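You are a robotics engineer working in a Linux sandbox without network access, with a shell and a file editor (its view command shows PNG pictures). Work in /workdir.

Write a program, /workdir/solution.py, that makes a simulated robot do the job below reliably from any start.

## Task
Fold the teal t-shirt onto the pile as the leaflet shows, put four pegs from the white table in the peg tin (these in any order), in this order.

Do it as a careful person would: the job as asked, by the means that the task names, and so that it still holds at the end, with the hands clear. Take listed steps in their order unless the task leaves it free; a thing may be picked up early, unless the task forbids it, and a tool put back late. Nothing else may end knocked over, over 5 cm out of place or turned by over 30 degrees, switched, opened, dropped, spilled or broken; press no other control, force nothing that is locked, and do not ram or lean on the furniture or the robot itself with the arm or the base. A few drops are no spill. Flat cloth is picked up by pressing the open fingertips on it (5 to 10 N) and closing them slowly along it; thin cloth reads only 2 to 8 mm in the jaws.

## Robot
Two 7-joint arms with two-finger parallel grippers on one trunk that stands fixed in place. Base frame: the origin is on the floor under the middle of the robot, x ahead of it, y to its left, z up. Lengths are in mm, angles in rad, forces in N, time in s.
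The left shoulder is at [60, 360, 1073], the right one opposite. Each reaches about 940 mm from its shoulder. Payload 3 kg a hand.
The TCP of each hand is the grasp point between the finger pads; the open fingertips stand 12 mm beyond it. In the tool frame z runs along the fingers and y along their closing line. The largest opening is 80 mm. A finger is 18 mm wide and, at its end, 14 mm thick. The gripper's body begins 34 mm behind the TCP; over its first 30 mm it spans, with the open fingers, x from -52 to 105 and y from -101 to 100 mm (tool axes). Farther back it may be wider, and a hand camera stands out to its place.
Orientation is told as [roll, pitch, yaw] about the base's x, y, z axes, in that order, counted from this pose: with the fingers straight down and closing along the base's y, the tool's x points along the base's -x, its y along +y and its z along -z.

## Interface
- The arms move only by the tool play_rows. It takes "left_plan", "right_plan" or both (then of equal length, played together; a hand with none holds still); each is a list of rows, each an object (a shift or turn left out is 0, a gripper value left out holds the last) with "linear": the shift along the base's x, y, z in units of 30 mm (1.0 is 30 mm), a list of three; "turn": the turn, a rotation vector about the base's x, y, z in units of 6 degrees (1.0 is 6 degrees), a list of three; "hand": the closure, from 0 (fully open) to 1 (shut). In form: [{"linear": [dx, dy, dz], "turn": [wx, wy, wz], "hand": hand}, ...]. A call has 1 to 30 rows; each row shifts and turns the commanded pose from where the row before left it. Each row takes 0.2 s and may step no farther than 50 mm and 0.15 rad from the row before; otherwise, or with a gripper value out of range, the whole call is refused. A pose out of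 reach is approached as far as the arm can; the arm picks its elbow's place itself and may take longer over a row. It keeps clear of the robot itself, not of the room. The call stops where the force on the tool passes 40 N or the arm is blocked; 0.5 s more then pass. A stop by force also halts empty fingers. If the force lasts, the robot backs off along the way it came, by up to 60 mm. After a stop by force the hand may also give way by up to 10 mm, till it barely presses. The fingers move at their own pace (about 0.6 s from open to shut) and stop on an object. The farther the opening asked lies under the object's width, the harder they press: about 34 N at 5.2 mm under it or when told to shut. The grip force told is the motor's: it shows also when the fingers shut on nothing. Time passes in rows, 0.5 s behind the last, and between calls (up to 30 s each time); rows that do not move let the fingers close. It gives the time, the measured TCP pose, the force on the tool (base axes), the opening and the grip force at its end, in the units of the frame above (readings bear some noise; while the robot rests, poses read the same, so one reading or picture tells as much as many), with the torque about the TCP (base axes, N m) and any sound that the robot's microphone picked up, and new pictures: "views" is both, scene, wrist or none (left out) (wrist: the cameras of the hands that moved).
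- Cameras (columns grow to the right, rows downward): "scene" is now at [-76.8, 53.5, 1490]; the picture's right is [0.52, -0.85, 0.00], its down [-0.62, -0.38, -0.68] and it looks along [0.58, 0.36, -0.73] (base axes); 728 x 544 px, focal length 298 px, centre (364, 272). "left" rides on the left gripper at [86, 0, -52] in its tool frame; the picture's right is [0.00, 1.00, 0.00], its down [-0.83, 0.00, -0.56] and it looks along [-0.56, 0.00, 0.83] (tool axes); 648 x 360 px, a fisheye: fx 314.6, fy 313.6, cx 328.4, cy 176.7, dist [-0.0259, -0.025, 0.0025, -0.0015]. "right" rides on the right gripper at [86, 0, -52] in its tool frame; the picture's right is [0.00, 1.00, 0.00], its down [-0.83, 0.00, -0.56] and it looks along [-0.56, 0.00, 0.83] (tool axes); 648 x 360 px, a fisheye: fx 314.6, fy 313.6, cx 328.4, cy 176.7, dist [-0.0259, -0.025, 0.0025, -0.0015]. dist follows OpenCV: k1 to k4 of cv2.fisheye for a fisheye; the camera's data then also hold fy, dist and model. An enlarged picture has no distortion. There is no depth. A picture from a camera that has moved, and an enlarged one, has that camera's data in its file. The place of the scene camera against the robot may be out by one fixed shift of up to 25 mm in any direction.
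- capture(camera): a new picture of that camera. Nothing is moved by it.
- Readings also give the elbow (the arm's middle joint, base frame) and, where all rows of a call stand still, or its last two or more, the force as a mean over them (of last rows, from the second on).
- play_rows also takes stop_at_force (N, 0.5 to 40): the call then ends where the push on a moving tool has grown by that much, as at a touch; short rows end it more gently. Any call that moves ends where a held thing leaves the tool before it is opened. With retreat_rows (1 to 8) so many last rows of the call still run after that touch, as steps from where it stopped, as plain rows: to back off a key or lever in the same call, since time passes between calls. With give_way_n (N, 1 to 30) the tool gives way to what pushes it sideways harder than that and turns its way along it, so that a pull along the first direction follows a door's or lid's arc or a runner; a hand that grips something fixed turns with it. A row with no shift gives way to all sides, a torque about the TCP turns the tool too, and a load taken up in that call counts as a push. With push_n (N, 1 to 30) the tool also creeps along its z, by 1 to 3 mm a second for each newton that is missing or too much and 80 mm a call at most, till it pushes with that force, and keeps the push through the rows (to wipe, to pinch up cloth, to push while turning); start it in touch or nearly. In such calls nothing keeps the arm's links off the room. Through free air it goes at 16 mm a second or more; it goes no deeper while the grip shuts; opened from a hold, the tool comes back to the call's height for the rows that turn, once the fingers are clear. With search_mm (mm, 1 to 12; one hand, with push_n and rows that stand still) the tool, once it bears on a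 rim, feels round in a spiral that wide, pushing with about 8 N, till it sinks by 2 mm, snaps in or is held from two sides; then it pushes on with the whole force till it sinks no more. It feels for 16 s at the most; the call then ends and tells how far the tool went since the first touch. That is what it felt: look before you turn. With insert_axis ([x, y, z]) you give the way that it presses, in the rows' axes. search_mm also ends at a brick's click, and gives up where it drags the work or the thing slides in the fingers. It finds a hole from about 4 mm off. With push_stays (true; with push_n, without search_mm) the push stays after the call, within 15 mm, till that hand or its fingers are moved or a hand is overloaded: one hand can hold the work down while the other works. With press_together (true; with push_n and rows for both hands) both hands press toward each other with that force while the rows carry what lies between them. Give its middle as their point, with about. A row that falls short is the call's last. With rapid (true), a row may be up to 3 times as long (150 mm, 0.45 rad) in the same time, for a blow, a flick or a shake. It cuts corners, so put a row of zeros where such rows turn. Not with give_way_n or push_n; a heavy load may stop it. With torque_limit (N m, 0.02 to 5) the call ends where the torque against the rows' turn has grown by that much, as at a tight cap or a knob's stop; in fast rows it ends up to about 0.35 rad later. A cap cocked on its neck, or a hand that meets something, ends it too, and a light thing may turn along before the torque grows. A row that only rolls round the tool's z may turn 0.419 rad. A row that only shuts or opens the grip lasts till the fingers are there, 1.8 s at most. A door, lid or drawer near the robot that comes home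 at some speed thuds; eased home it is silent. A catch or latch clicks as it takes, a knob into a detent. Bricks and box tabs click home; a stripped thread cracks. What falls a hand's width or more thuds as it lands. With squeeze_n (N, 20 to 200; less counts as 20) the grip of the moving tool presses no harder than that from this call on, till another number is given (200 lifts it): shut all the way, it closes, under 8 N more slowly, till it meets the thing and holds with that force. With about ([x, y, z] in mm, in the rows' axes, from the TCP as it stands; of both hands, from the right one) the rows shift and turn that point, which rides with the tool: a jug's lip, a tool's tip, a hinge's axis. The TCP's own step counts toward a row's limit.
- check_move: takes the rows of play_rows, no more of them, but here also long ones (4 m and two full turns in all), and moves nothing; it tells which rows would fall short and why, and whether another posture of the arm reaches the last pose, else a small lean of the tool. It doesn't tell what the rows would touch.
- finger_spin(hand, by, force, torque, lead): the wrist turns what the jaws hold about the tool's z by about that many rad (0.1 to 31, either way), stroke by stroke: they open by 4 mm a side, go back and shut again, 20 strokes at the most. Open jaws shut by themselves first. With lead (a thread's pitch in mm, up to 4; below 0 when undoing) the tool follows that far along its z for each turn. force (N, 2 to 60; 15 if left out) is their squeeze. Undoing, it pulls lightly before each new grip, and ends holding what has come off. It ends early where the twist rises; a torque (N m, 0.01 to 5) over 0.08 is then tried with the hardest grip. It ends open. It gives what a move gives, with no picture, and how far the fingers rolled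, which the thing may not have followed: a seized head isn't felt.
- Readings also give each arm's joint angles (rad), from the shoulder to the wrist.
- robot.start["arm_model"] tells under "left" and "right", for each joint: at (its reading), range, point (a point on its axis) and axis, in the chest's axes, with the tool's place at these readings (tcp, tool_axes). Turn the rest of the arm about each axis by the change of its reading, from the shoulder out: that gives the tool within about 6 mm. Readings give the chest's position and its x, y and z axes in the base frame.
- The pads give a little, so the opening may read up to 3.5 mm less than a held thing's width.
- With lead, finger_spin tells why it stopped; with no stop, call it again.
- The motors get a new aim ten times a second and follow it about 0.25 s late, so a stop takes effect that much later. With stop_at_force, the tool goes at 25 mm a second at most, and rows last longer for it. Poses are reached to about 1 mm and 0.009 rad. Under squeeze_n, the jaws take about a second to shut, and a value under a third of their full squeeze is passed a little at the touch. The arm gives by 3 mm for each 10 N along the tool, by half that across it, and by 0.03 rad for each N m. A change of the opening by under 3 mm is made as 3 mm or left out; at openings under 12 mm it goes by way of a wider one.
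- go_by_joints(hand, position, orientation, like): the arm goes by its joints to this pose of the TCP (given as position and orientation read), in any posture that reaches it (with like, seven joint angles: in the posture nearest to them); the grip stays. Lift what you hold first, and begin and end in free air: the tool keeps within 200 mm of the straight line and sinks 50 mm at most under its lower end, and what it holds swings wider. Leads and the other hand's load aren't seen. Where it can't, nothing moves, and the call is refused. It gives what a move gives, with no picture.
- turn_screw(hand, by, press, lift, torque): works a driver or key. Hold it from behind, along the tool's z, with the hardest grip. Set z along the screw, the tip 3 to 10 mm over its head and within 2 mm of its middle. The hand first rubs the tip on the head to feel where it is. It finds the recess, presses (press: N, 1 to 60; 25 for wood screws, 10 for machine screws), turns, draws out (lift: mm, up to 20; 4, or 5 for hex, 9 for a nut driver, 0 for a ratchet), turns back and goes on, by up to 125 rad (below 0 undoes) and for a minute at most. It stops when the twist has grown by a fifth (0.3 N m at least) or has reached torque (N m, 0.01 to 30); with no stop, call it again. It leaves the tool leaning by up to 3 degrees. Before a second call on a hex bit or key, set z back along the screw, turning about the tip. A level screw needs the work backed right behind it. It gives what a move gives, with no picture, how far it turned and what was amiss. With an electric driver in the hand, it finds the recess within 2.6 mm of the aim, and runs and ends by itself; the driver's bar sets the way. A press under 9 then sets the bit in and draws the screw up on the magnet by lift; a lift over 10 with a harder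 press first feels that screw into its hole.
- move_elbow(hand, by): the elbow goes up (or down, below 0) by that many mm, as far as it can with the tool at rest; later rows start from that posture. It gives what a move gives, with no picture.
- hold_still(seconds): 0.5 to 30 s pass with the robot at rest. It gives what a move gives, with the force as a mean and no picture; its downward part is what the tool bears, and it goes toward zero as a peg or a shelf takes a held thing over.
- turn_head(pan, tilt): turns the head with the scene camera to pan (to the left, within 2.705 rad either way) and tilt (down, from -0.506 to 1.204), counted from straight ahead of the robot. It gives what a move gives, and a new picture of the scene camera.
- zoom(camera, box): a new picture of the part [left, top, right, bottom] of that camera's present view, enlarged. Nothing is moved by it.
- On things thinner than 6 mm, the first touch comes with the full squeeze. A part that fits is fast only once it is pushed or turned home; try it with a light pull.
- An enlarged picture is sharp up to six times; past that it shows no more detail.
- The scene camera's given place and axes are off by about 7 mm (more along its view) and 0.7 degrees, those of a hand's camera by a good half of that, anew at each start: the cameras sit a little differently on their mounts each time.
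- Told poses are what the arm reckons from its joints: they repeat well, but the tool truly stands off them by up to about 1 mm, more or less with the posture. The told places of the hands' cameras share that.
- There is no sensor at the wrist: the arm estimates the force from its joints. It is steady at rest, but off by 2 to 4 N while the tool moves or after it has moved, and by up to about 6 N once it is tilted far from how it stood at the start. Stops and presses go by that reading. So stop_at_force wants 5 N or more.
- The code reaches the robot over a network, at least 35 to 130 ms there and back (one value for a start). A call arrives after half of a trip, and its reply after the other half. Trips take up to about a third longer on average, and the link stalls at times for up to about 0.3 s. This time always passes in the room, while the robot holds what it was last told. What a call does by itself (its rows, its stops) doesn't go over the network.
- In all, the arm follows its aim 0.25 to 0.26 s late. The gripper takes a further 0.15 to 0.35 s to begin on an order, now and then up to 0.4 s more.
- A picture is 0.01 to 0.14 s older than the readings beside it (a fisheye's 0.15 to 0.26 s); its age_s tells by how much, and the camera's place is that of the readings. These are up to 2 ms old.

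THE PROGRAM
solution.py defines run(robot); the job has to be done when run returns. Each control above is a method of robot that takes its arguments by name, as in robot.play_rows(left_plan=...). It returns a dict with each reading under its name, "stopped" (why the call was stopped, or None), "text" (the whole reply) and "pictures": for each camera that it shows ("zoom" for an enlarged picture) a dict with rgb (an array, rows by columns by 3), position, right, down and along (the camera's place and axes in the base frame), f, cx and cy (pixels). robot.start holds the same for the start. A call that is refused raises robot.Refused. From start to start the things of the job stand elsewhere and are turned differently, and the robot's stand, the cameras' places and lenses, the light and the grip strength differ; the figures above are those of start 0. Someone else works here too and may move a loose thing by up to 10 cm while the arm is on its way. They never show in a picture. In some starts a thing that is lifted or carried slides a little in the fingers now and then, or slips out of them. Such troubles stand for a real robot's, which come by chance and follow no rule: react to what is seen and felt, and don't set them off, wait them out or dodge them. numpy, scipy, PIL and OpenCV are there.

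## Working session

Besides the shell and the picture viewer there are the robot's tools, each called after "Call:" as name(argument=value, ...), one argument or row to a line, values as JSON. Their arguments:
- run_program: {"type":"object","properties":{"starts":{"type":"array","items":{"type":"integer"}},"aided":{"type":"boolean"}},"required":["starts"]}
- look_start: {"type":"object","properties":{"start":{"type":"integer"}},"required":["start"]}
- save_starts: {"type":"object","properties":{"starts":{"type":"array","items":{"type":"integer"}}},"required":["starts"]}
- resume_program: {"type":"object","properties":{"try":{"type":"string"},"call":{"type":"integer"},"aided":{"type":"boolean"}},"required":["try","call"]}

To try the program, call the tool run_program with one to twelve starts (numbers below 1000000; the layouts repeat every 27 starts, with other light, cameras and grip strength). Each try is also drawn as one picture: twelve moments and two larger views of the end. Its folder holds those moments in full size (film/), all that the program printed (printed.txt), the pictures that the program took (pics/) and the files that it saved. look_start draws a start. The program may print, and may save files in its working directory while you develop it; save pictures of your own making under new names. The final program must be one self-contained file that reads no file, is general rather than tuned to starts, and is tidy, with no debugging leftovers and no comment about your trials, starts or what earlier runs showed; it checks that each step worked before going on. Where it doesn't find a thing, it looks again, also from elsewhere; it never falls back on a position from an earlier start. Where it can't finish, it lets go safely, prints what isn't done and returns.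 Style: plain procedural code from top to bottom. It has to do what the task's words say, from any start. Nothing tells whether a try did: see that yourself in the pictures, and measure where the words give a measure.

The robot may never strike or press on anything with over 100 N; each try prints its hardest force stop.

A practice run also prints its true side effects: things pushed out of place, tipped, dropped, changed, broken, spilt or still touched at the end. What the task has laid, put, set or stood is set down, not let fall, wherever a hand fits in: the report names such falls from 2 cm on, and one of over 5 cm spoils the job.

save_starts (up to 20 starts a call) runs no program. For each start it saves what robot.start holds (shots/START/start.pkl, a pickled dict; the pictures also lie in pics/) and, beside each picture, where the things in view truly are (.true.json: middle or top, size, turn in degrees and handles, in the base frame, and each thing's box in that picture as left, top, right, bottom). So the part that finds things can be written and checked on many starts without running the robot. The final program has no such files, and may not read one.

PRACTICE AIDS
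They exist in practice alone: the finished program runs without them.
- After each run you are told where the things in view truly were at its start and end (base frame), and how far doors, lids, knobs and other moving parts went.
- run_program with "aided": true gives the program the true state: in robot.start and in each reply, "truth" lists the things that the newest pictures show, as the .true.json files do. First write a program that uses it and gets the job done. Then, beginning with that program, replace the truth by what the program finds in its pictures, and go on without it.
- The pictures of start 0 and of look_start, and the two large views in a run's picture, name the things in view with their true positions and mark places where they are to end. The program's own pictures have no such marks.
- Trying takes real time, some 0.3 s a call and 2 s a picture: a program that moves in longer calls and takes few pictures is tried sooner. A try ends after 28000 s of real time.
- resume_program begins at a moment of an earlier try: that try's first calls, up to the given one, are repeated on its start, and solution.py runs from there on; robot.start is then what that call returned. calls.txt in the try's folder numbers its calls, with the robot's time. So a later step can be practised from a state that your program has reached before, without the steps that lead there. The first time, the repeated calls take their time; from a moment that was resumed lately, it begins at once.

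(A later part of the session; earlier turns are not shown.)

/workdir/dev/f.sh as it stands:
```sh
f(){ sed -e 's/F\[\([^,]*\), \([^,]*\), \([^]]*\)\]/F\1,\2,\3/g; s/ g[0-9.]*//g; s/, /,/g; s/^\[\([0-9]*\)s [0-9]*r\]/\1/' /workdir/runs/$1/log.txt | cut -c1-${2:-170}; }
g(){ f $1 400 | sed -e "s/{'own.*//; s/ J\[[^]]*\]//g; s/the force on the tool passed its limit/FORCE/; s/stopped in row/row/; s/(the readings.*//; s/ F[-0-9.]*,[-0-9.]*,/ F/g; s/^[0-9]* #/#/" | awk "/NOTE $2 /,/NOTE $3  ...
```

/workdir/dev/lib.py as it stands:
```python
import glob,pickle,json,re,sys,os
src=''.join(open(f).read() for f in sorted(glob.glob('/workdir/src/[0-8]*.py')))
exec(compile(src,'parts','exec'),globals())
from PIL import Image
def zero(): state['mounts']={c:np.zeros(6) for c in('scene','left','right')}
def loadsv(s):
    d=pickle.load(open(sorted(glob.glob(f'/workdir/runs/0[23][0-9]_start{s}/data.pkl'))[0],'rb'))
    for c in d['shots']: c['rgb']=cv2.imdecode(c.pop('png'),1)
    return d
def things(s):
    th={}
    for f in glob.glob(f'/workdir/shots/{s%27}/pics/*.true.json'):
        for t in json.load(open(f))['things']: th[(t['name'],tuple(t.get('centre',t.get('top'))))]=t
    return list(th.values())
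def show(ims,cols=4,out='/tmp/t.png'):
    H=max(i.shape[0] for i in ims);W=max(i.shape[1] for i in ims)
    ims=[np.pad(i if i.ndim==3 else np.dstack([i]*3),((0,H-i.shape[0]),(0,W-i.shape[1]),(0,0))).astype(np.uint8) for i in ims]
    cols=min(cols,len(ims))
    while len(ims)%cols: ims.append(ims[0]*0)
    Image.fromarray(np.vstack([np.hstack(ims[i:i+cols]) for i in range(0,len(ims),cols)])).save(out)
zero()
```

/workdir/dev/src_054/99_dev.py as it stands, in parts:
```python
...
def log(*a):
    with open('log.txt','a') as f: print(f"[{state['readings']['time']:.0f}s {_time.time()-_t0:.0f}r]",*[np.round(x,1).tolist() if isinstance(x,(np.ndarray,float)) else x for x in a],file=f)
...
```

View /workdir/runs/054_start66/film.png

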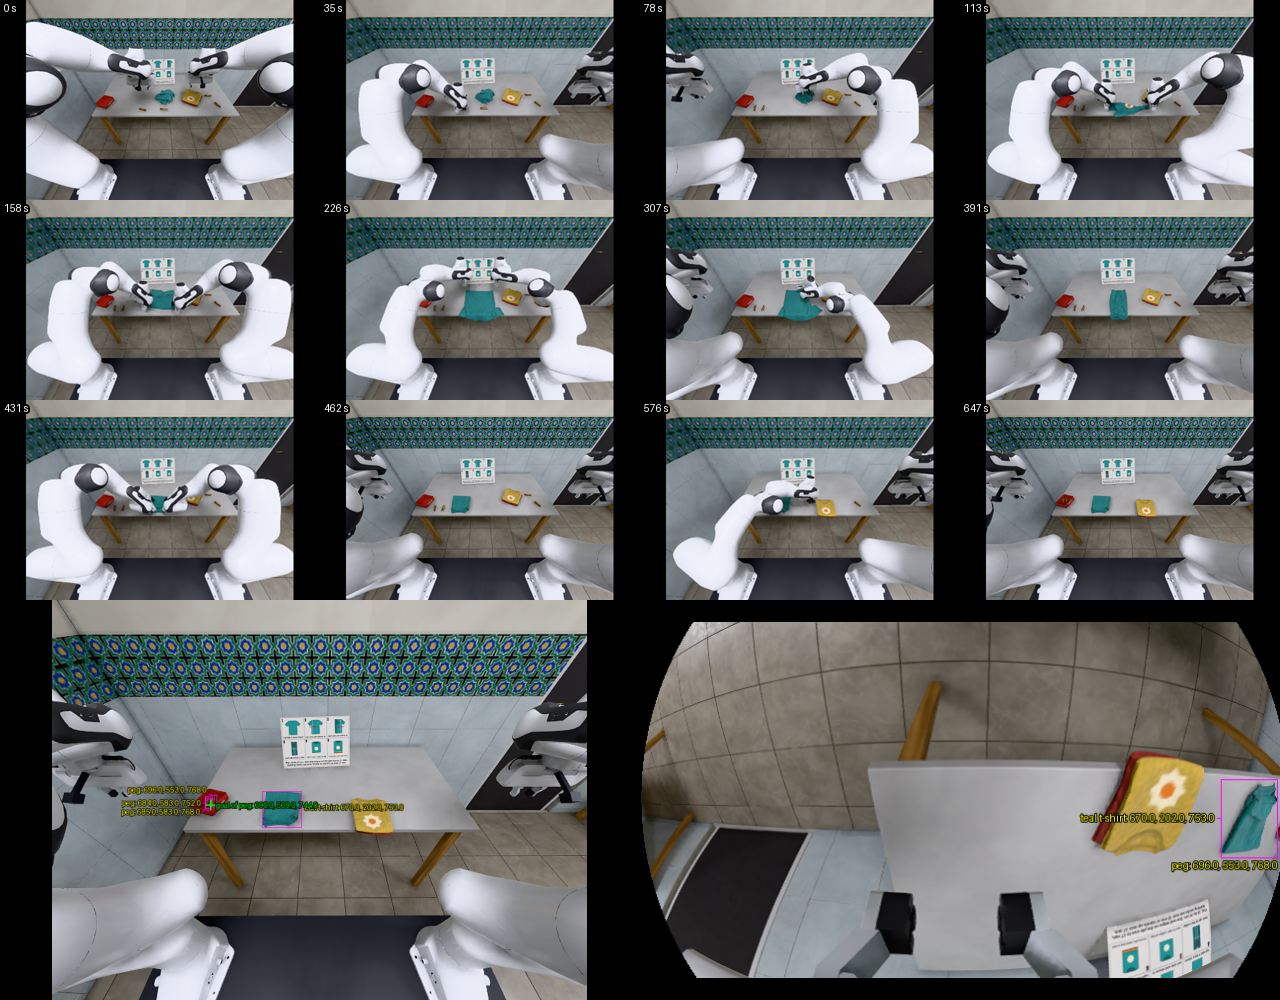

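```bash
cd /workdir/dev; . ./f.sh; f 054_start66 200 | awk '$1>=435 && $1<500' | cut -c1-150; grep -H "dock\|PILE [0-9]" ../runs/054*/log.txt ../runs/051*/log.txt| cut -c9-110 | sed 's/\[(.*//; s/ [0-9]*r\]//; s/log.txt://' | awk '{k=$1; sub(/\[.*/,"",k); if(k!=p){printf "\n%s ",k; p=k}; $1=""; printf "%s |",$0}' | sed 's/PILE //g; s/\.[0-9]//g; s/ \[\]//g; s/, /,/g'
```

```text
437 #253 l [389,599,1101,0,0,0] F-0.1,2.0,0.6 o34.5 r [390,-600,1099,0,0,0] F0.0,0.0,0.2 o33.8 
439 NOTE 12 0 240.3 183.5 11.0 None
439 dock [660.0,-120.0] -7.8 180
445 #259 l [680,134,900,-91,0,-12] F0.9,0.6,-0.5 o34.5 r [673,-108,901,89,0,12] F-1.3,0.0,-1.2 o33.8 
447 #260 l [676,81,850,-91,0,-12] F1.5,2.0,0.4 o34.5 r [673,-56,850,89,0,12] F1.2,0.3,-0.7 o33.8 
449 #261 l [676,83,790,-91,0,-12] F-0.3,2.9,0.6 o31.5 r [674,-57,789,88,0,12] F1.0,0.2,1.0 o33.8 
450 #262 l [678,83,763,-92,0,-12] F-1.0,2.5,4.4 o31.5 r [675,-57,763,88,0,12] F-0.9,-1.1,5.4 o30.6 
455 #263 l [679,272,762,-91,0,-12] F0.2,-0.6,8.0 o31.5 r [676,132,762,89,0,12] F0.2,-4.9,7.3 o30.6 
456 #264 l [677,274,876,-91,-1,-12] F2.0,1.1,-0.7 o31.5 r [675,133,875,89,0,12] F-0.7,-0.5,-3.2 o30.6 
462 #265 l [390,600,1100,0,0,0] F2.0,1.9,-0.6 o31.5 r [390,-600,1100,0,0,0] F-0.4,-0.6,-0.3 o30.6 
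462 dock [660.0,-120.0] -7.8 0
468 #269 r [894,-410,820,153,17,-1] F-0.7,-0.7,-0.7 o79.6 
471 #270 r [894,-410,767,153,17,-1] F-1.4,0.1,-0.7 o79.6 
478 #271 r [733,-227,757,172,0,0] F-0.6,-1.7,-1.8 o79.6 
480 #272 r [753,-230,900,172,0,0] F0.6,-0.5,-1.1 o79.6 
485 #273 r [390,-599,1101,0,0,0] F1.8,0.0,-1.8 o79.6 
489 #279 l [662,220,1130,0,-12,0] F0.0,1.2,-1.4 o31.5 r [663,-220,1131,0,-12,0] F-0.2,-0.5,-2.0 o79.6 
493 #282 l [662,560,1132,0,-12,0] F0.6,1.4,1.0 o31.5 r [662,-559,1132,0,-12,0] F-0.2,0.0,-1.3 o79.6 
496 #285 l [391,600,1100,0,0,0] F1.0,1.9,-0.5 o31.5 r [390,-601,1099,0,0,0] F0.2,-1.5,-0.4 o79.6 
496 AFTER shirt_onto_pile hem [869.0,0.0] edge [529.0,0.0] home [768.2,-345.1] -27.0 pile [768.2,-345.5] -27.0
496 NOTE 13 None
496 DUMP state.pkl 286

054_start55/  dock [560,-290] -1 0 | 180 [551,-315] 0 | 90 [550,-286] 3 | 270 [567,-345] 5 | 0 [639,-341] 5 |
054_start56/  dock [530,-290] -10 90 | dock [530,-290] -10 0 | 180 [520,-305] -13 | 90 [520,-286] -6 | 270 [522,-389] -19 | 0 [690,-427] -26 | 90 [724,-389] -29 | 0 [778,-418] -32 | dock [530,-290] -10 90 | dock [530,-290] -10 0 | 180 [520,-304] -9 | 90 [521,-289] -8 | 270 [519,-383] -15 | 0 [565,-393] -15 | 0 [649,-414] -17 | 90 [658,-378] -15 | 0 [780,-424] -27 |
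054_start57/  dock [560,-280] -2 30 | dock [560,-280] -2 0 | 180 [529,-388] -1 | 90 [543,-275] 1 | 0 [557,-276] -1 | 270 [551,-412] -19 | 0 [633,-439] -12 |
054_start60/  dock [610,-250] 5 150 | dock [610,-250] 5 0 | 180 [593,-463] 7 | 90 [593,-250] 9 | 0 [608,-247] 8 | 270 [649,-473] -1 | 0 [702,-476] 2 |
054_start62/  dock [550,-290] -2 90 | dock [550,-290] -2 0 | 180 [778,-535] -28 | 180 [778,-535] -28 | 180 [778,-535] -28 | 180 [779,-535] -28 | 180 [780,-535] -28 | 180 [780,-535] -28 | 180 [781,-536] -28 | 180 [781,-536] -28 | 180 [783,-537] -28 | 180 [785,-537] -28 | dock [550,-290] -1 90 | dock [550,-290] -1 0 | 180 [786,-537] -27 | 180 [786,-538] -27 | 180 [787,-538] -27 | 180 [787,-538] -27 | 180 [787,-538] -27 | 180 [787,-539] -27 | 180 [787,-538] -27 | 180 [788,-538] -27 | 180 [788,-539] -27 | 180 [789,-539] -27 |
054_start63/  dock [520,-320] -1 0 | 180 [498,-411] 10 | 90 [496,-320] 5 | 0 [518,-318] 4 | 270 [530,-511] -20 | 90 [546,-458] -15 | 0 [559,-459] -13 | 0 [575,-460] -11 | 0 [589,-460] -9 | 0 [604,-460] -7 | 270 [607,-506] -6 | 0 [724,-527] -10 |
054_start66/  dock [660,-120] -7 180 | dock [660,-120] -7 0 |
054_start68/  dock [570,-300] 5 0 | 180 [564,-314] 7 | 90 [559,-299] 11 | 270 [581,-368] 10 | 0 [777,-337] 9 |
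054_start73/  dock [520,-280] -13 0 | 180 [549,-223] -9 | 180 [524,-225] -7 | 270 [516,-278] -14 | 0 [560,-285] -12 | 0 [727,-329] -24 | 90 [749,-282] -29 |
054_start76/  dock [600,-260] 3 30 | dock [600,-260] 3 0 | 180 [581,-367] 3 | 90 [587,-256] 7 | 270 [610,-386] -11 | 0 [666,-389] -8 | dock [600,-260] 3 30 | dock [600,-260] 3 0 | 180 [581,-372] 1 | 90 [589,-260] 4 | 270 [600,-386] -3 | 0 [663,-386] -5 |
054_start77/  dock [660,-200] 8 120 | dock [660,-200] 8 0 | 90 [668,-196] 12 | 270 [750,-545] 5 |
054_start79/  dock [470,-400] 5 0 | 180 [454,-669] 8 | 90 [452,-399] 9 | 0 [469,-399] 8 | 270 [496,-679] -2 | 0 [542,-682] 1 |
051_start32/  dock [520,-310] -7 0 | 180 [515,-322] -7 | 270 [526,-381] -3 | 0 [535,-379] 0 | 0 [674,-394] -6 |
051_start33/  dock [610,-250] 5 120 | dock [610,-250] 5 0 | 180 [593,-462] 7 | 90 [594,-249] 9 | 0 [608,-249] 9 | 270 [631,-470] -14 | 0 [631,-470] -14 | 0 [630,-470] -14 | 0 [630,-470] -14 | 0 [631,-470] -14 | 0 [631,-470] -14 | 0 [632,-470] -14 | 0 [632,-470] -14 | 0 [639,-472] -11 | 0 [638,-471] -11 |
051_start37/  dock [540,-330] 5 0 | 180 [535,-357] 8 | 90 [529,-327] 9 | 270 [563,-427] 4 | 0 [725,-416] 4 | 90 [721,-397] 6 |
051_start38/  dock [590,-370] 27 0 | 180 [656,-514] 29 | 90 [584,-375] 31 | 270 [676,-520] 27 | 0 [713,-498] 29 |
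051_start39/  dock [660,-120] -7 180 | dock [660,-120] -7 0 | 180 [617,-246] -90 | 180 [615,-148] 21 | 0 [660,-121] 18 | 270 [723,-337] -16 | 0 [768,-349] -21 | dock [650,-160] -3 120 | dock [650,-160] -3 0 | 180 [617,-271] 87 | 0 [631,-169] -12 | 90 [630,-152] -7 | 0 [649,-157] -3 | 270 [666,-336] -17 | 0 [758,-364] -22 | 90 [762,-350] -22 |
051_start44/  dock [570,-330] 13 0 | 90 [571,-339] 9 | 270 [640,-518] 6 | dock [560,-320] 6 0 | 90 [575,-320] 8 | 180 [557,-322] 8 | 270 [606,-528] 12 | 0 [628,-523] 15 |
051_start47/  dock [580,-260] -2 0 | 180 [573,-274] -2 | 90 [569,-256] 2 | 270 [577,-270] 1 |
051_start51/  dock [600,-280] 9 0 | 180 [587,-265] 0 | 270 [587,-280] -1 | 0 [650,-271] 4 | dock [600,-270] 5 0 | 180 [594,-272] 4 | 0 [599,-279] 7 | 0 [599,-279] 7 | 0 [599,-279] 7 | 0 [651,-273] 11 |
051_start53/  dock [620,-340] 27 0 | dock [620,-340] 27 0 |
```

```bash
cd /workdir/dev; . ./f.sh; f 054_start62 200 | grep -A7 "dock.* 0$" | head -9 | cut -c1-220; f 048_start8 200 | grep -A7 "dock.* 0$" | head -9| cut -c1-160; python3 notes.py '054_start60,054_start77' 200 '1,45' 11; cp /tmp/t.png /tmp/t1.png; python3 notes.py '054_start62,054_start76,054_start56' 180 '1,45' 12; for s in 60 77; do grep NOTE ../runs/054_start$s/log.txt | cut -c1-28 | sed 's/ [0-9]*r\] NOTE//' | tr '\n' ' '; echo; done
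```

```text
502 dock [550.0,-290.0] -2.2 0
508 #307 r [904,-601,820,152,43,-12] F0.5,0.7,-0.5 o80.0 
511 #308 r [903,-602,784,152,43,-12] F1.3,3.0,1.2 o80.0 stopped in row 2 (right hand): the force on the tool changed by as much as was asked; the commanded pose now l
512 #309 r [923,-602,900,152,37,-10] F1.6,1.9,-3.0 o80.0 
518 #310 r [390,-601,1100,0,0,0] F-0.2,-0.8,-0.7 o80.0 
518 PILE 180 [778.9,-535.1] -28.0 []
524 #312 r [902,-602,820,152,43,-12] F2.4,2.8,-2.0 o80.0 
526 #313 r [902,-602,788,152,43,-12] F-0.6,0.3,-1.7 o80.0 stopped in row 2 (right hand): the force on the tool changed by as much as was asked; the commanded pose now l
--
596 dock [550.0,-290.0] -1.9 0
603 #339 r [906,-605,819,152,43,-12] F-2.5,-0.1,-1.6 o79.5 
604 #340 r [905,-606,798,152,43,-12] F-2.4,-0.5,-1.0 o79.5 
611 #341 r [738,-416,769,169,1,1] F7.5,-7.4,15.8 o79.0 
614 #342 r [660,-326,768,178,1,1] F6.1,-6.4,18.1 o78.8 
616 #343 r [676,-323,889,178,-1,-1] F-0.9,0.8,-2.9 o79.5 
621 #344 r [390,-598,1100,0,0,1] F-0.8,0.8,-1.4 o79.5 
621 PILE 180 [535.0,-316.8] -21.0 []
[99s 1 0 ends Non [167s 2 0 hem Non [256s 3 [613.7, - [271s 4 [615.8, - [295s 5 [616.1,  [319s 6 [615.9,  [340s 7 [615.9,  [360s 8 [615.9,  [382s 9 [615.9,  [414s 10 [615.9, [414s 11 0 ends  [482s 12 0 ends  [551s 13 0 ends  [623s 14 0 tips  [680s 15 0 hem N [771s 16 [611.2, [786s 17 [611.5, [810s 18 [611.3, [834s 19 [612.4, [853s 20 [612.4, [874s 21 [612.4, [894s 22 [612.4, [929s 23 [612.4, [947s 24 0 81.8  [959s 25 0 229.8 [1034s 26 0 None [1104s 29 None [1140s 30 None 
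[93s 1 0 ends Non [207s 2 0 hem Non [297s 3 [667.6,  [297s 4 0 ends N [364s 5 0 tips N [426s 6 0 drawn  [426s 7 0 hem No [465s 8 [652.5,  [481s 9 [653.2,  [496s 10 [650.8, [520s 11 [650.8, [541s 12 [650.8, [562s 13 [650.8, [584s 14 [650.8, [616s 15 0 118.6 [626s 16 0 229.6 [670s 17 0 None [744s 20 None [798s 21 0 ends  [890s 22 0 tips  [956s 23 0 ends  [1031s 24 0 tips [1079s 25 0 ends [1144s 26 0 tips [1203s 27 0 ends [1274s 28 0 tips [1295s 29 0 ends [1382s 30 0 tips [1428s 31 None 
```

View /tmp/t1.png

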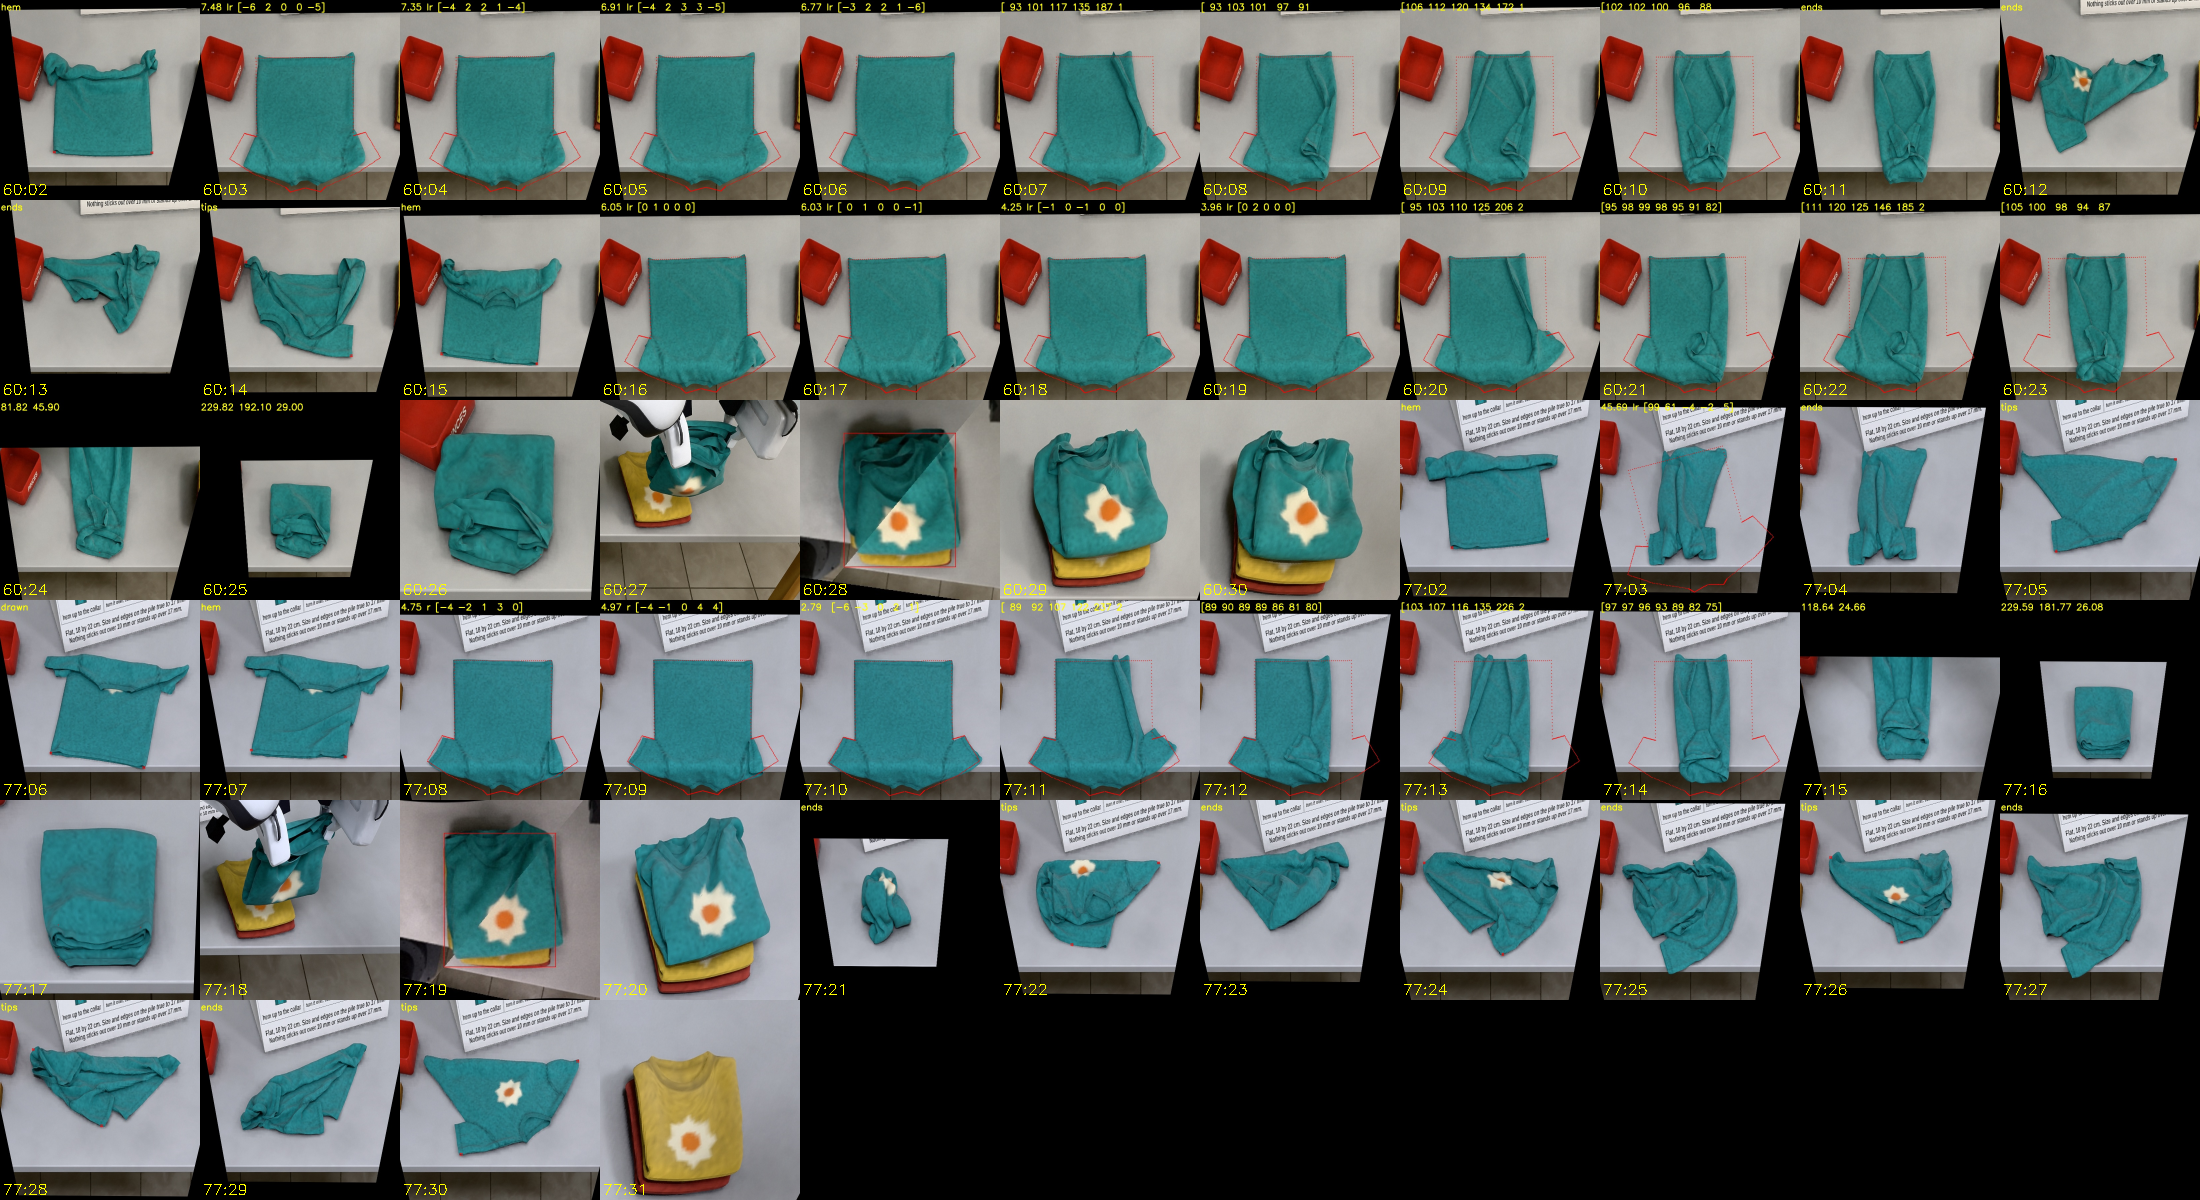

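View /tmp/t.png

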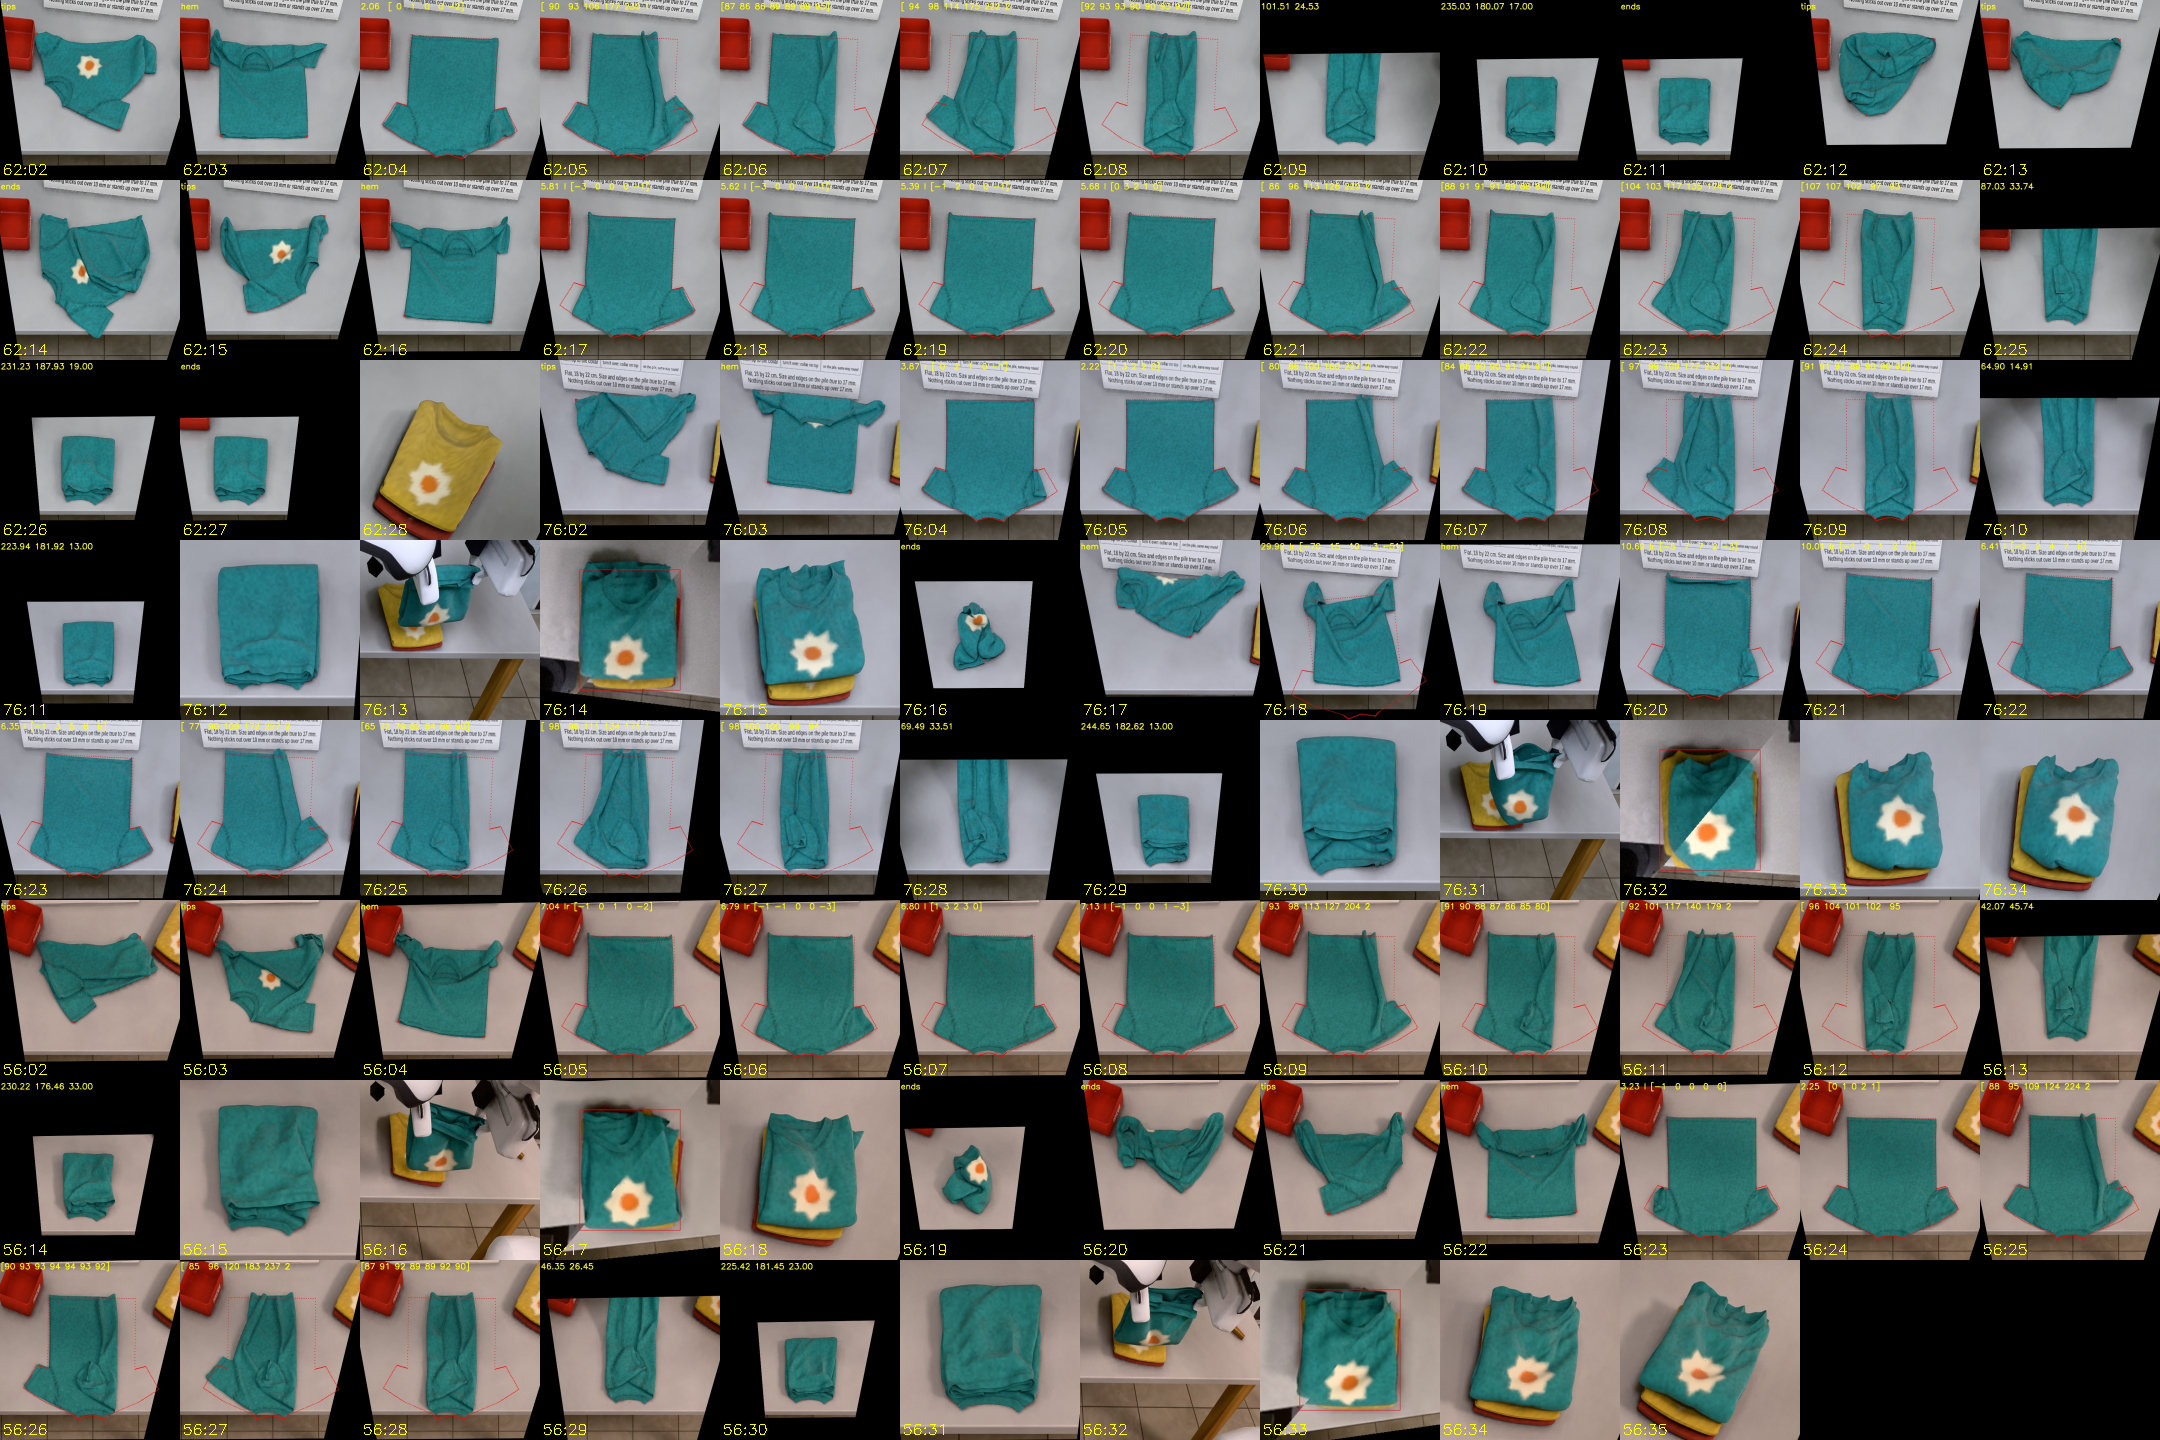

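```bash
cd /workdir/dev; cat > /tmp/q.py <<'E'
import glob,re
for d in sorted(glob.glob('/workdir/runs/054*')+glob.glob('/workdir/runs/051*')):
    L=open(d+'/log.txt').read().split('\n'); out=[]
    for i,l in enumerate(L):
        if ' flap ' in l:
            a=[float(x) for x in l.split('flap')[1].split()]
            if a[1]>200:
                n=[q for q in L[i:] if 'NOTE' in q][0]; out.append('%s %3d %3d %s'%(n.split()[3],a[0]+90,a[1],re.findall(r'\[[^\]]*\]',n)[2].replace(', ',' ')))
    for o in out: print(d[-7:],o)
E
python3 /tmp/q.py | sort -k3 -n | awk '{printf "%-62s%s", $0, (NR%2?"":"\n")}'
```

```text
start76 27 178 323 [98 100 100 99 94 89 78]                   start66 10 182 328 [98 103 103 102 94 83 80]                  
start60 8 185 337 [93 103 101 97 91 83 77]                    start44 11 187 335 [99 107 111 109 102 94 84]                 
start60 10 188 335 [102 102 100 96 88 82 72]                  start56 12 193 332 [96 104 101 102 95 92 87]                  
start62 24 193 332 [107 107 102 97 93 88 84]                  start53 29 194 341 [106 103 99 92 86 81 76]                   
start53 8 194 331 [95 99 98 94 88 85 83]                      start60 23 199 335 [105 100 98 94 87 78 75]                   
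start60 21 204 310 [95 98 99 98 95 91 82]                     start63 8 205 313 [87 94 93 88 87 85 81]                      
start56 10 209 314 [91 90 88 87 86 85 80]                     start44 9 210 309 [88 90 88 90 89 87 85]                      
start53 27 212 296 [82 87 90 90 89 89 89]                     start79 7 213 299 [85 89 89 89 87 85 87]                      
start32 8 214 299 [91 92 93 92 90 89 89]                      start56 26 215 303 [90 93 93 94 94 93 92]                     
start76 25 215 289 [65 72 79 82 84 88 90]                     start51 36 216 310 [95 100 103 104 103 102 82]                
start66 8 216 302 [89 93 94 93 91 89 86]                      start76 7 216 301 [84 88 90 90 93 91 91]                      
start53 10 217 296 [86 86 85 83 83 88 90]                     start47 6 218 296 [92 94 93 92 91 89 92]                      
start39 53 219 300 [93 98 100 97 94 89 87]                    start55 7 219 296 [93 86 86 86 85 82 91]                      
start33 39 220 298 [86 89 89 88 88 87 85]                     start51 34 220 289 [91 92 92 90 87 85 71]                     
start51 7 220 302 [95 101 102 101 96 90 79]                   start57 7 220 293 [79 79 79 80 82 84 86]                      
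start62 6 220 282 [87 86 86 89 89 89 95]                      start68 5 220 300 [95 97 98 97 96 96 94]                      
start39 10 222 292 [88 91 93 95 92 92 89]                     start33 41 223 302 [90 93 91 90 88 87 85]                     
start39 51 223 291 [78 83 84 84 83 86 83]                     start55 9 223 294 [94 95 92 86 86 90 91]                      
start62 22 223 300 [88 91 91 91 89 88 89]                     start62 8 223 301 [92 93 93 90 90 93 92]                      
start76 9 223 284 [91 91 91 89 90 90 92]                      start32 10 224 294 [76 79 79 80 82 83 84]                     
start37 5 225 297 [87 89 88 86 85 88 94]                      start44 30 225 304 [92 93 91 91 86 86 81]                     
start44 27 226 292 [150 136 109 91 93 93 96]                  start51 5 226 293 [90 91 89 88 85 81 82]                      
start73 6 226 292 [88 91 92 91 90 93 94]                      start68 7 227 299 [92 95 95 92 91 94 97]                      
start47 8 228 302 [84 83 82 82 81 83 83]                      start63 10 228 282 [92 94 92 88 90 94 97]                     
start77 12 228 296 [89 90 89 89 86 81 80]                     start77 14 229 304 [97 97 96 93 89 82 75]                     
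start38 7 230 291 [82 87 90 91 90 93 95]                      start39 12 230 305 [91 91 90 88 85 83 78]                     
start56 28 230 296 [87 91 92 89 89 92 90]                     start37 7 231 295 [92 90 85 86 88 95 99]                      
start73 8 231 298 [91 90 87 84 83 86 87]                      start38 9 232 303 [93 96 95 94 91 93 92]                      
start57 9 232 308 [91 93 93 93 88 90 90]                      start79 9 234 291 [94 94 92 90 90 94 96]                      
```

```bash
cd /workdir/src; wc -l *.py; cat 00_head.py; cat mk.sh; cat /tmp/run_full.py; cat /tmp/run_c.py; cat /tmp/x6.py
```

```text
   45 00_head.py
  156 10_motion.py
   74 20_vision.py
  113 30_calibrate.py
  175 40_survey.py
  145 50_pegs.py
   85 60_pile.py
  101 70_shirt.py
  241 75_spread.py
  205 80_fold.py
  140 85_stack.py
   30 89_run.py
   63 99_dev.py
 1573 total
"""Fold the teal t-shirt onto the pile as the leaflet shows, then put the four pegs in the tin.

Lengths are in mm and angles in degrees. A hand's pose is [x, y, z, yaw, lean x, lean y, opening]:
the lean is the way the fingers point off the vertical, as long as the angle.
"""
import cv2
import numpy as np
from scipy import ndimage
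from scipy.optimize import least_squares, minimize
from scipy.spatial.transform import Rotation

TABLE = 740.0
TIP = 12.0
HANDS = ("left", "right")
SIDE = {"left": 1, "right": -1}
SHOULDER = {"left": np.array([60.0, 360.0]), "right": np.array([60.0, -360.0])}
REST_JOINTS = [-0.6, -0.5, 0.0, 2.5, 0.0, 1.0, -0.6]
WRIST_CAMERA = np.array([-86.0, 0.0, 52.0])
CAMERA_HOUSING = np.array([-93.4, 0.0, 66.9])
PAD = np.array([0.0, 45.8, -4.3])

PILE = (205.0, 172.0, 8.0)
FULL_PILE = (212.0, 178.0, 66.0)
PILE_REACH = (114.0, 95.0)
PILE_TOP = TABLE + 42
TIN = (137.0, 117.0, 45.0)
PEG = (74.0, 13.0, 16.0)
PEG_CARRY = TABLE + 58

PATIENCE = 2400.0
HEM_BITE = 4.0
PAIR_GAP = 140.0
SHIRT_HALF = np.array([(0, 0), (0, 160), (260, 160), (249, 200), (333, 249), (381, 175), (428, 66), (444, 50), (431, 0)], float)
SHIRT_SIDE = np.concatenate([np.linspace(a, b, 24, endpoint=False) for a, b in zip(SHIRT_HALF, SHIRT_HALF[1:])])
SHIRT = np.r_[SHIRT_SIDE, SHIRT_SIDE[::-1] * [1, -1]]

MAP_STEP = 2.0
MAP = np.stack(np.meshgrid(np.arange(1200, 100, -MAP_STEP), np.arange(950, -950, -MAP_STEP), indexing="ij"), -1)

state = {}


class GiveUp(Exception):
    """A step that could not be done."""

#!/bin/bash
# builds a development solution.py: all parts + dev hooks + stdin
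cd /workdir/src; cat [0-8]*.py 99_dev.py - > /workdir/solution.py; python3 -m py_compile /workdir/solution.py
def setup(robot):
    log(ident(robot))
PATIENCE = 1400.0
def setup(robot):
    log(ident(robot))
def run(robot):
    state.update(robot=robot,readings=dict(robot.start),opening=dict.fromkeys(HANDS,80.0),loaded=True,mounts={c:np.zeros(6) for c in('scene',*HANDS)})
    park(*HANDS)
    state["overview"] = dict(call("turn_head", pan=0.0, tilt=0.78)["pictures"]["scene"], camera="scene")
    def tr():
        scene_photo([640,-460],220); log([(t['centre'],t['yaw']) for n in('yellow','red') for t in truth('folded %s t-shirt'%n)])
    for x,y,d,L in ((350,-300,7,70),(400,-380,-4,70),(445,-299,7,60),(480,-433,-14,130)):
        p=pusher(np.array([x,y],float),d,0,d); log('push',p)
        move({'right':[raised('right',900),at(p,900,d,opening=80),np.r_[p[:2],TABLE+80,p[3:]]]})
        move({'right':[p]},stop_at_force=12)
        move({'right':[pusher(np.array([x,y])+s*L*heading(d),d,0,d) for s in np.linspace(0,1,6)]},step=10)
        log(reading('right','joint angles'))
        move({'right':[raised('right',900)]}); park('right')
    tr()
```

```bash
cd /workdir/src; cat 60_pile.py
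```

```text
# ---------------------------------------------------------------- sliding the pile

def pusher(middle, direction, back, yaw):
    """The right hand's pose against a side of the pile, as low as its body lets it go over the pile's edge."""
    lean = 20 * state["loaded"] * heading(direction)
    pose = with_reach("right", at(middle - back * heading(direction), TABLE + 17, yaw, lean, 80), 8)
    cos, sin = heading(pose[4:6] @ heading(direction))
    pose[2] = np.clip(PILE_TOP + 3 + 20 * state["loaded"] - 34 * cos - 52 * sin, TABLE + 17, TABLE + 29)
    return pose


def push_pile(side, goal, goal_angle):
    """Push a side of the pile with both open fingers; side is the push's direction, counted from the collar's."""
    middle, direction = state["pile"]["middle"], state["pile"]["angle"] + side
    slant = np.clip(wrap(bearing(goal - middle) - direction), -14, 14)
    shift = (goal - middle) @ heading(direction) / heading(slant)[0] * heading(direction + slant)
    turn = np.clip(wrap(goal_angle - state["pile"]["angle"]), *np.linalg.norm(shift) / np.array([-9, 9]))
    back, gap = PILE_REACH[side % 180 // 90] + 7 + 5 * state["loaded"], 20 + 10 * state["loaded"]
    leans = state["loaded"] or not reaches("right", middle - (back + gap) * heading(direction))
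    yaw = easy_yaw("right", middle, direction, 360 if leans else 180, turn)
    start = pusher(middle, direction, back + gap, yaw)
    move({"right": [raised("right", 900), at(start, 900, yaw, opening=80), np.r_[start[:2], TABLE + 80, start[3:]]]})
    if move({"right": [start]}, stop_at_force=12):
        move({"right": [pusher(middle + share * shift, direction + share * turn, back, yaw + share * turn)
                        for share in np.linspace(0, 1, 6)]}, step=10)
    last = pose_now("right")
    last[:3] += [*-gap * heading(direction + turn), 10]
    move({"right": [last, np.r_[last[:2], TABLE + 90, last[3:]], at(last, 900)]}, step=30)
    park("right")


def find_full_pile():
    """Find the pile with the teal shirt on it, near where it was."""
    pile = state["pile"]
    picture, xy = scene_photo(pile["middle"], 360, PILE_TOP), grid(pile["middle"], 420, 2.0)
    seen = colours(picture, xy, TABLE + FULL_PILE[2] / 2)
    parts = blobs(closed(opened((seen["teal"] | seen["yellow"] | seen["red"]) & ~on_map(state["leaflet"], xy), 1), 2), 5000)
    if not parts:
        raise GiveUp("the pile is not in view")
    found = fit_box(picture, xy[max(parts, key=lambda part: np.sum(part & seen["teal"]))], TABLE + FULL_PILE[2] / 2, FULL_PILE)
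    return dict(found, angle=pile["angle"] + wrap(found["angle"] - pile["angle"], 90))


def look_at_pile():
    near = state["pile"]["middle"]
    found = find_full_pile() if state["loaded"] else find_pile(scene_photo(near, 330), near)
    state["pile"] = found or locate("pile", "yellow", find_pile, survey()[0])


def slide_pile(goal, goal_angle, tolerance):
    """Bring the pile to a place by pushes on its sides, looking after each. Gives how far from it it ends."""
    look_at_pile()
    for _ in range(10):
        pile = state["pile"]
        if distance(pile["middle"], goal) < tolerance:
            break
        lengths = {side: (goal - pile["middle"]) @ heading(pile["angle"] + side) for side in (180, 270, 90, 0)}
        side = next(side for side in lengths if lengths[side] > max(0.6 * tolerance, 0.27 * max(lengths.values())))
        push_pile(side, goal, goal_angle)
        look_at_pile()
        log('PILE', side, state['pile']['middle'], state['pile']['angle'], [(t['centre'], t['yaw']) for n in ('yellow', 'red') for t in truth('folded %s t-shirt' % n)])
    return distance(state["pile"]["middle"], goal)


def dock_for(packet):
    """The nearest place and angle for the pile at which both hands reach over it, beside the folded shirt,
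    and how far to the left the shirt has to go for that."""
    pile = state["pile"]
    places = sorted(grid([620, -260], 260, 10).reshape(-1, 2), key=lambda xy: distance(xy, pile["middle"]))
    for aside in range(0, 280, 30):
        for place in places:
            angle = np.clip(5, pile["angle"], pile["angle"] + distance(place, pile["middle"]) / 13)
            axes = np.array([heading(angle), heading(angle + 90)])
            corners = place + np.array([(1, 1), (1, -1), (-1, 1), (-1, -1)]) * PILE_REACH @ axes
            if (distance(place + [145, PAIR_GAP / 2] @ axes, SHOULDER["left"]) < 872
                    and corners[:, 1].max() < packet[1] + aside - 185 and usable(corners).all()):
                return place, angle, aside
    raise GiveUp("there is no place for the pile within reach of both hands")


def pile_area():
    """The part of the map over which the pile and the hand that pushes it may pass."""
    ends = np.array([state["home"]["middle"], dock_for(state["hem"])[0]])
    return np.all((MAP > ends.min(0) - 190) & (MAP < ends.max(0) + 190), -1)
```

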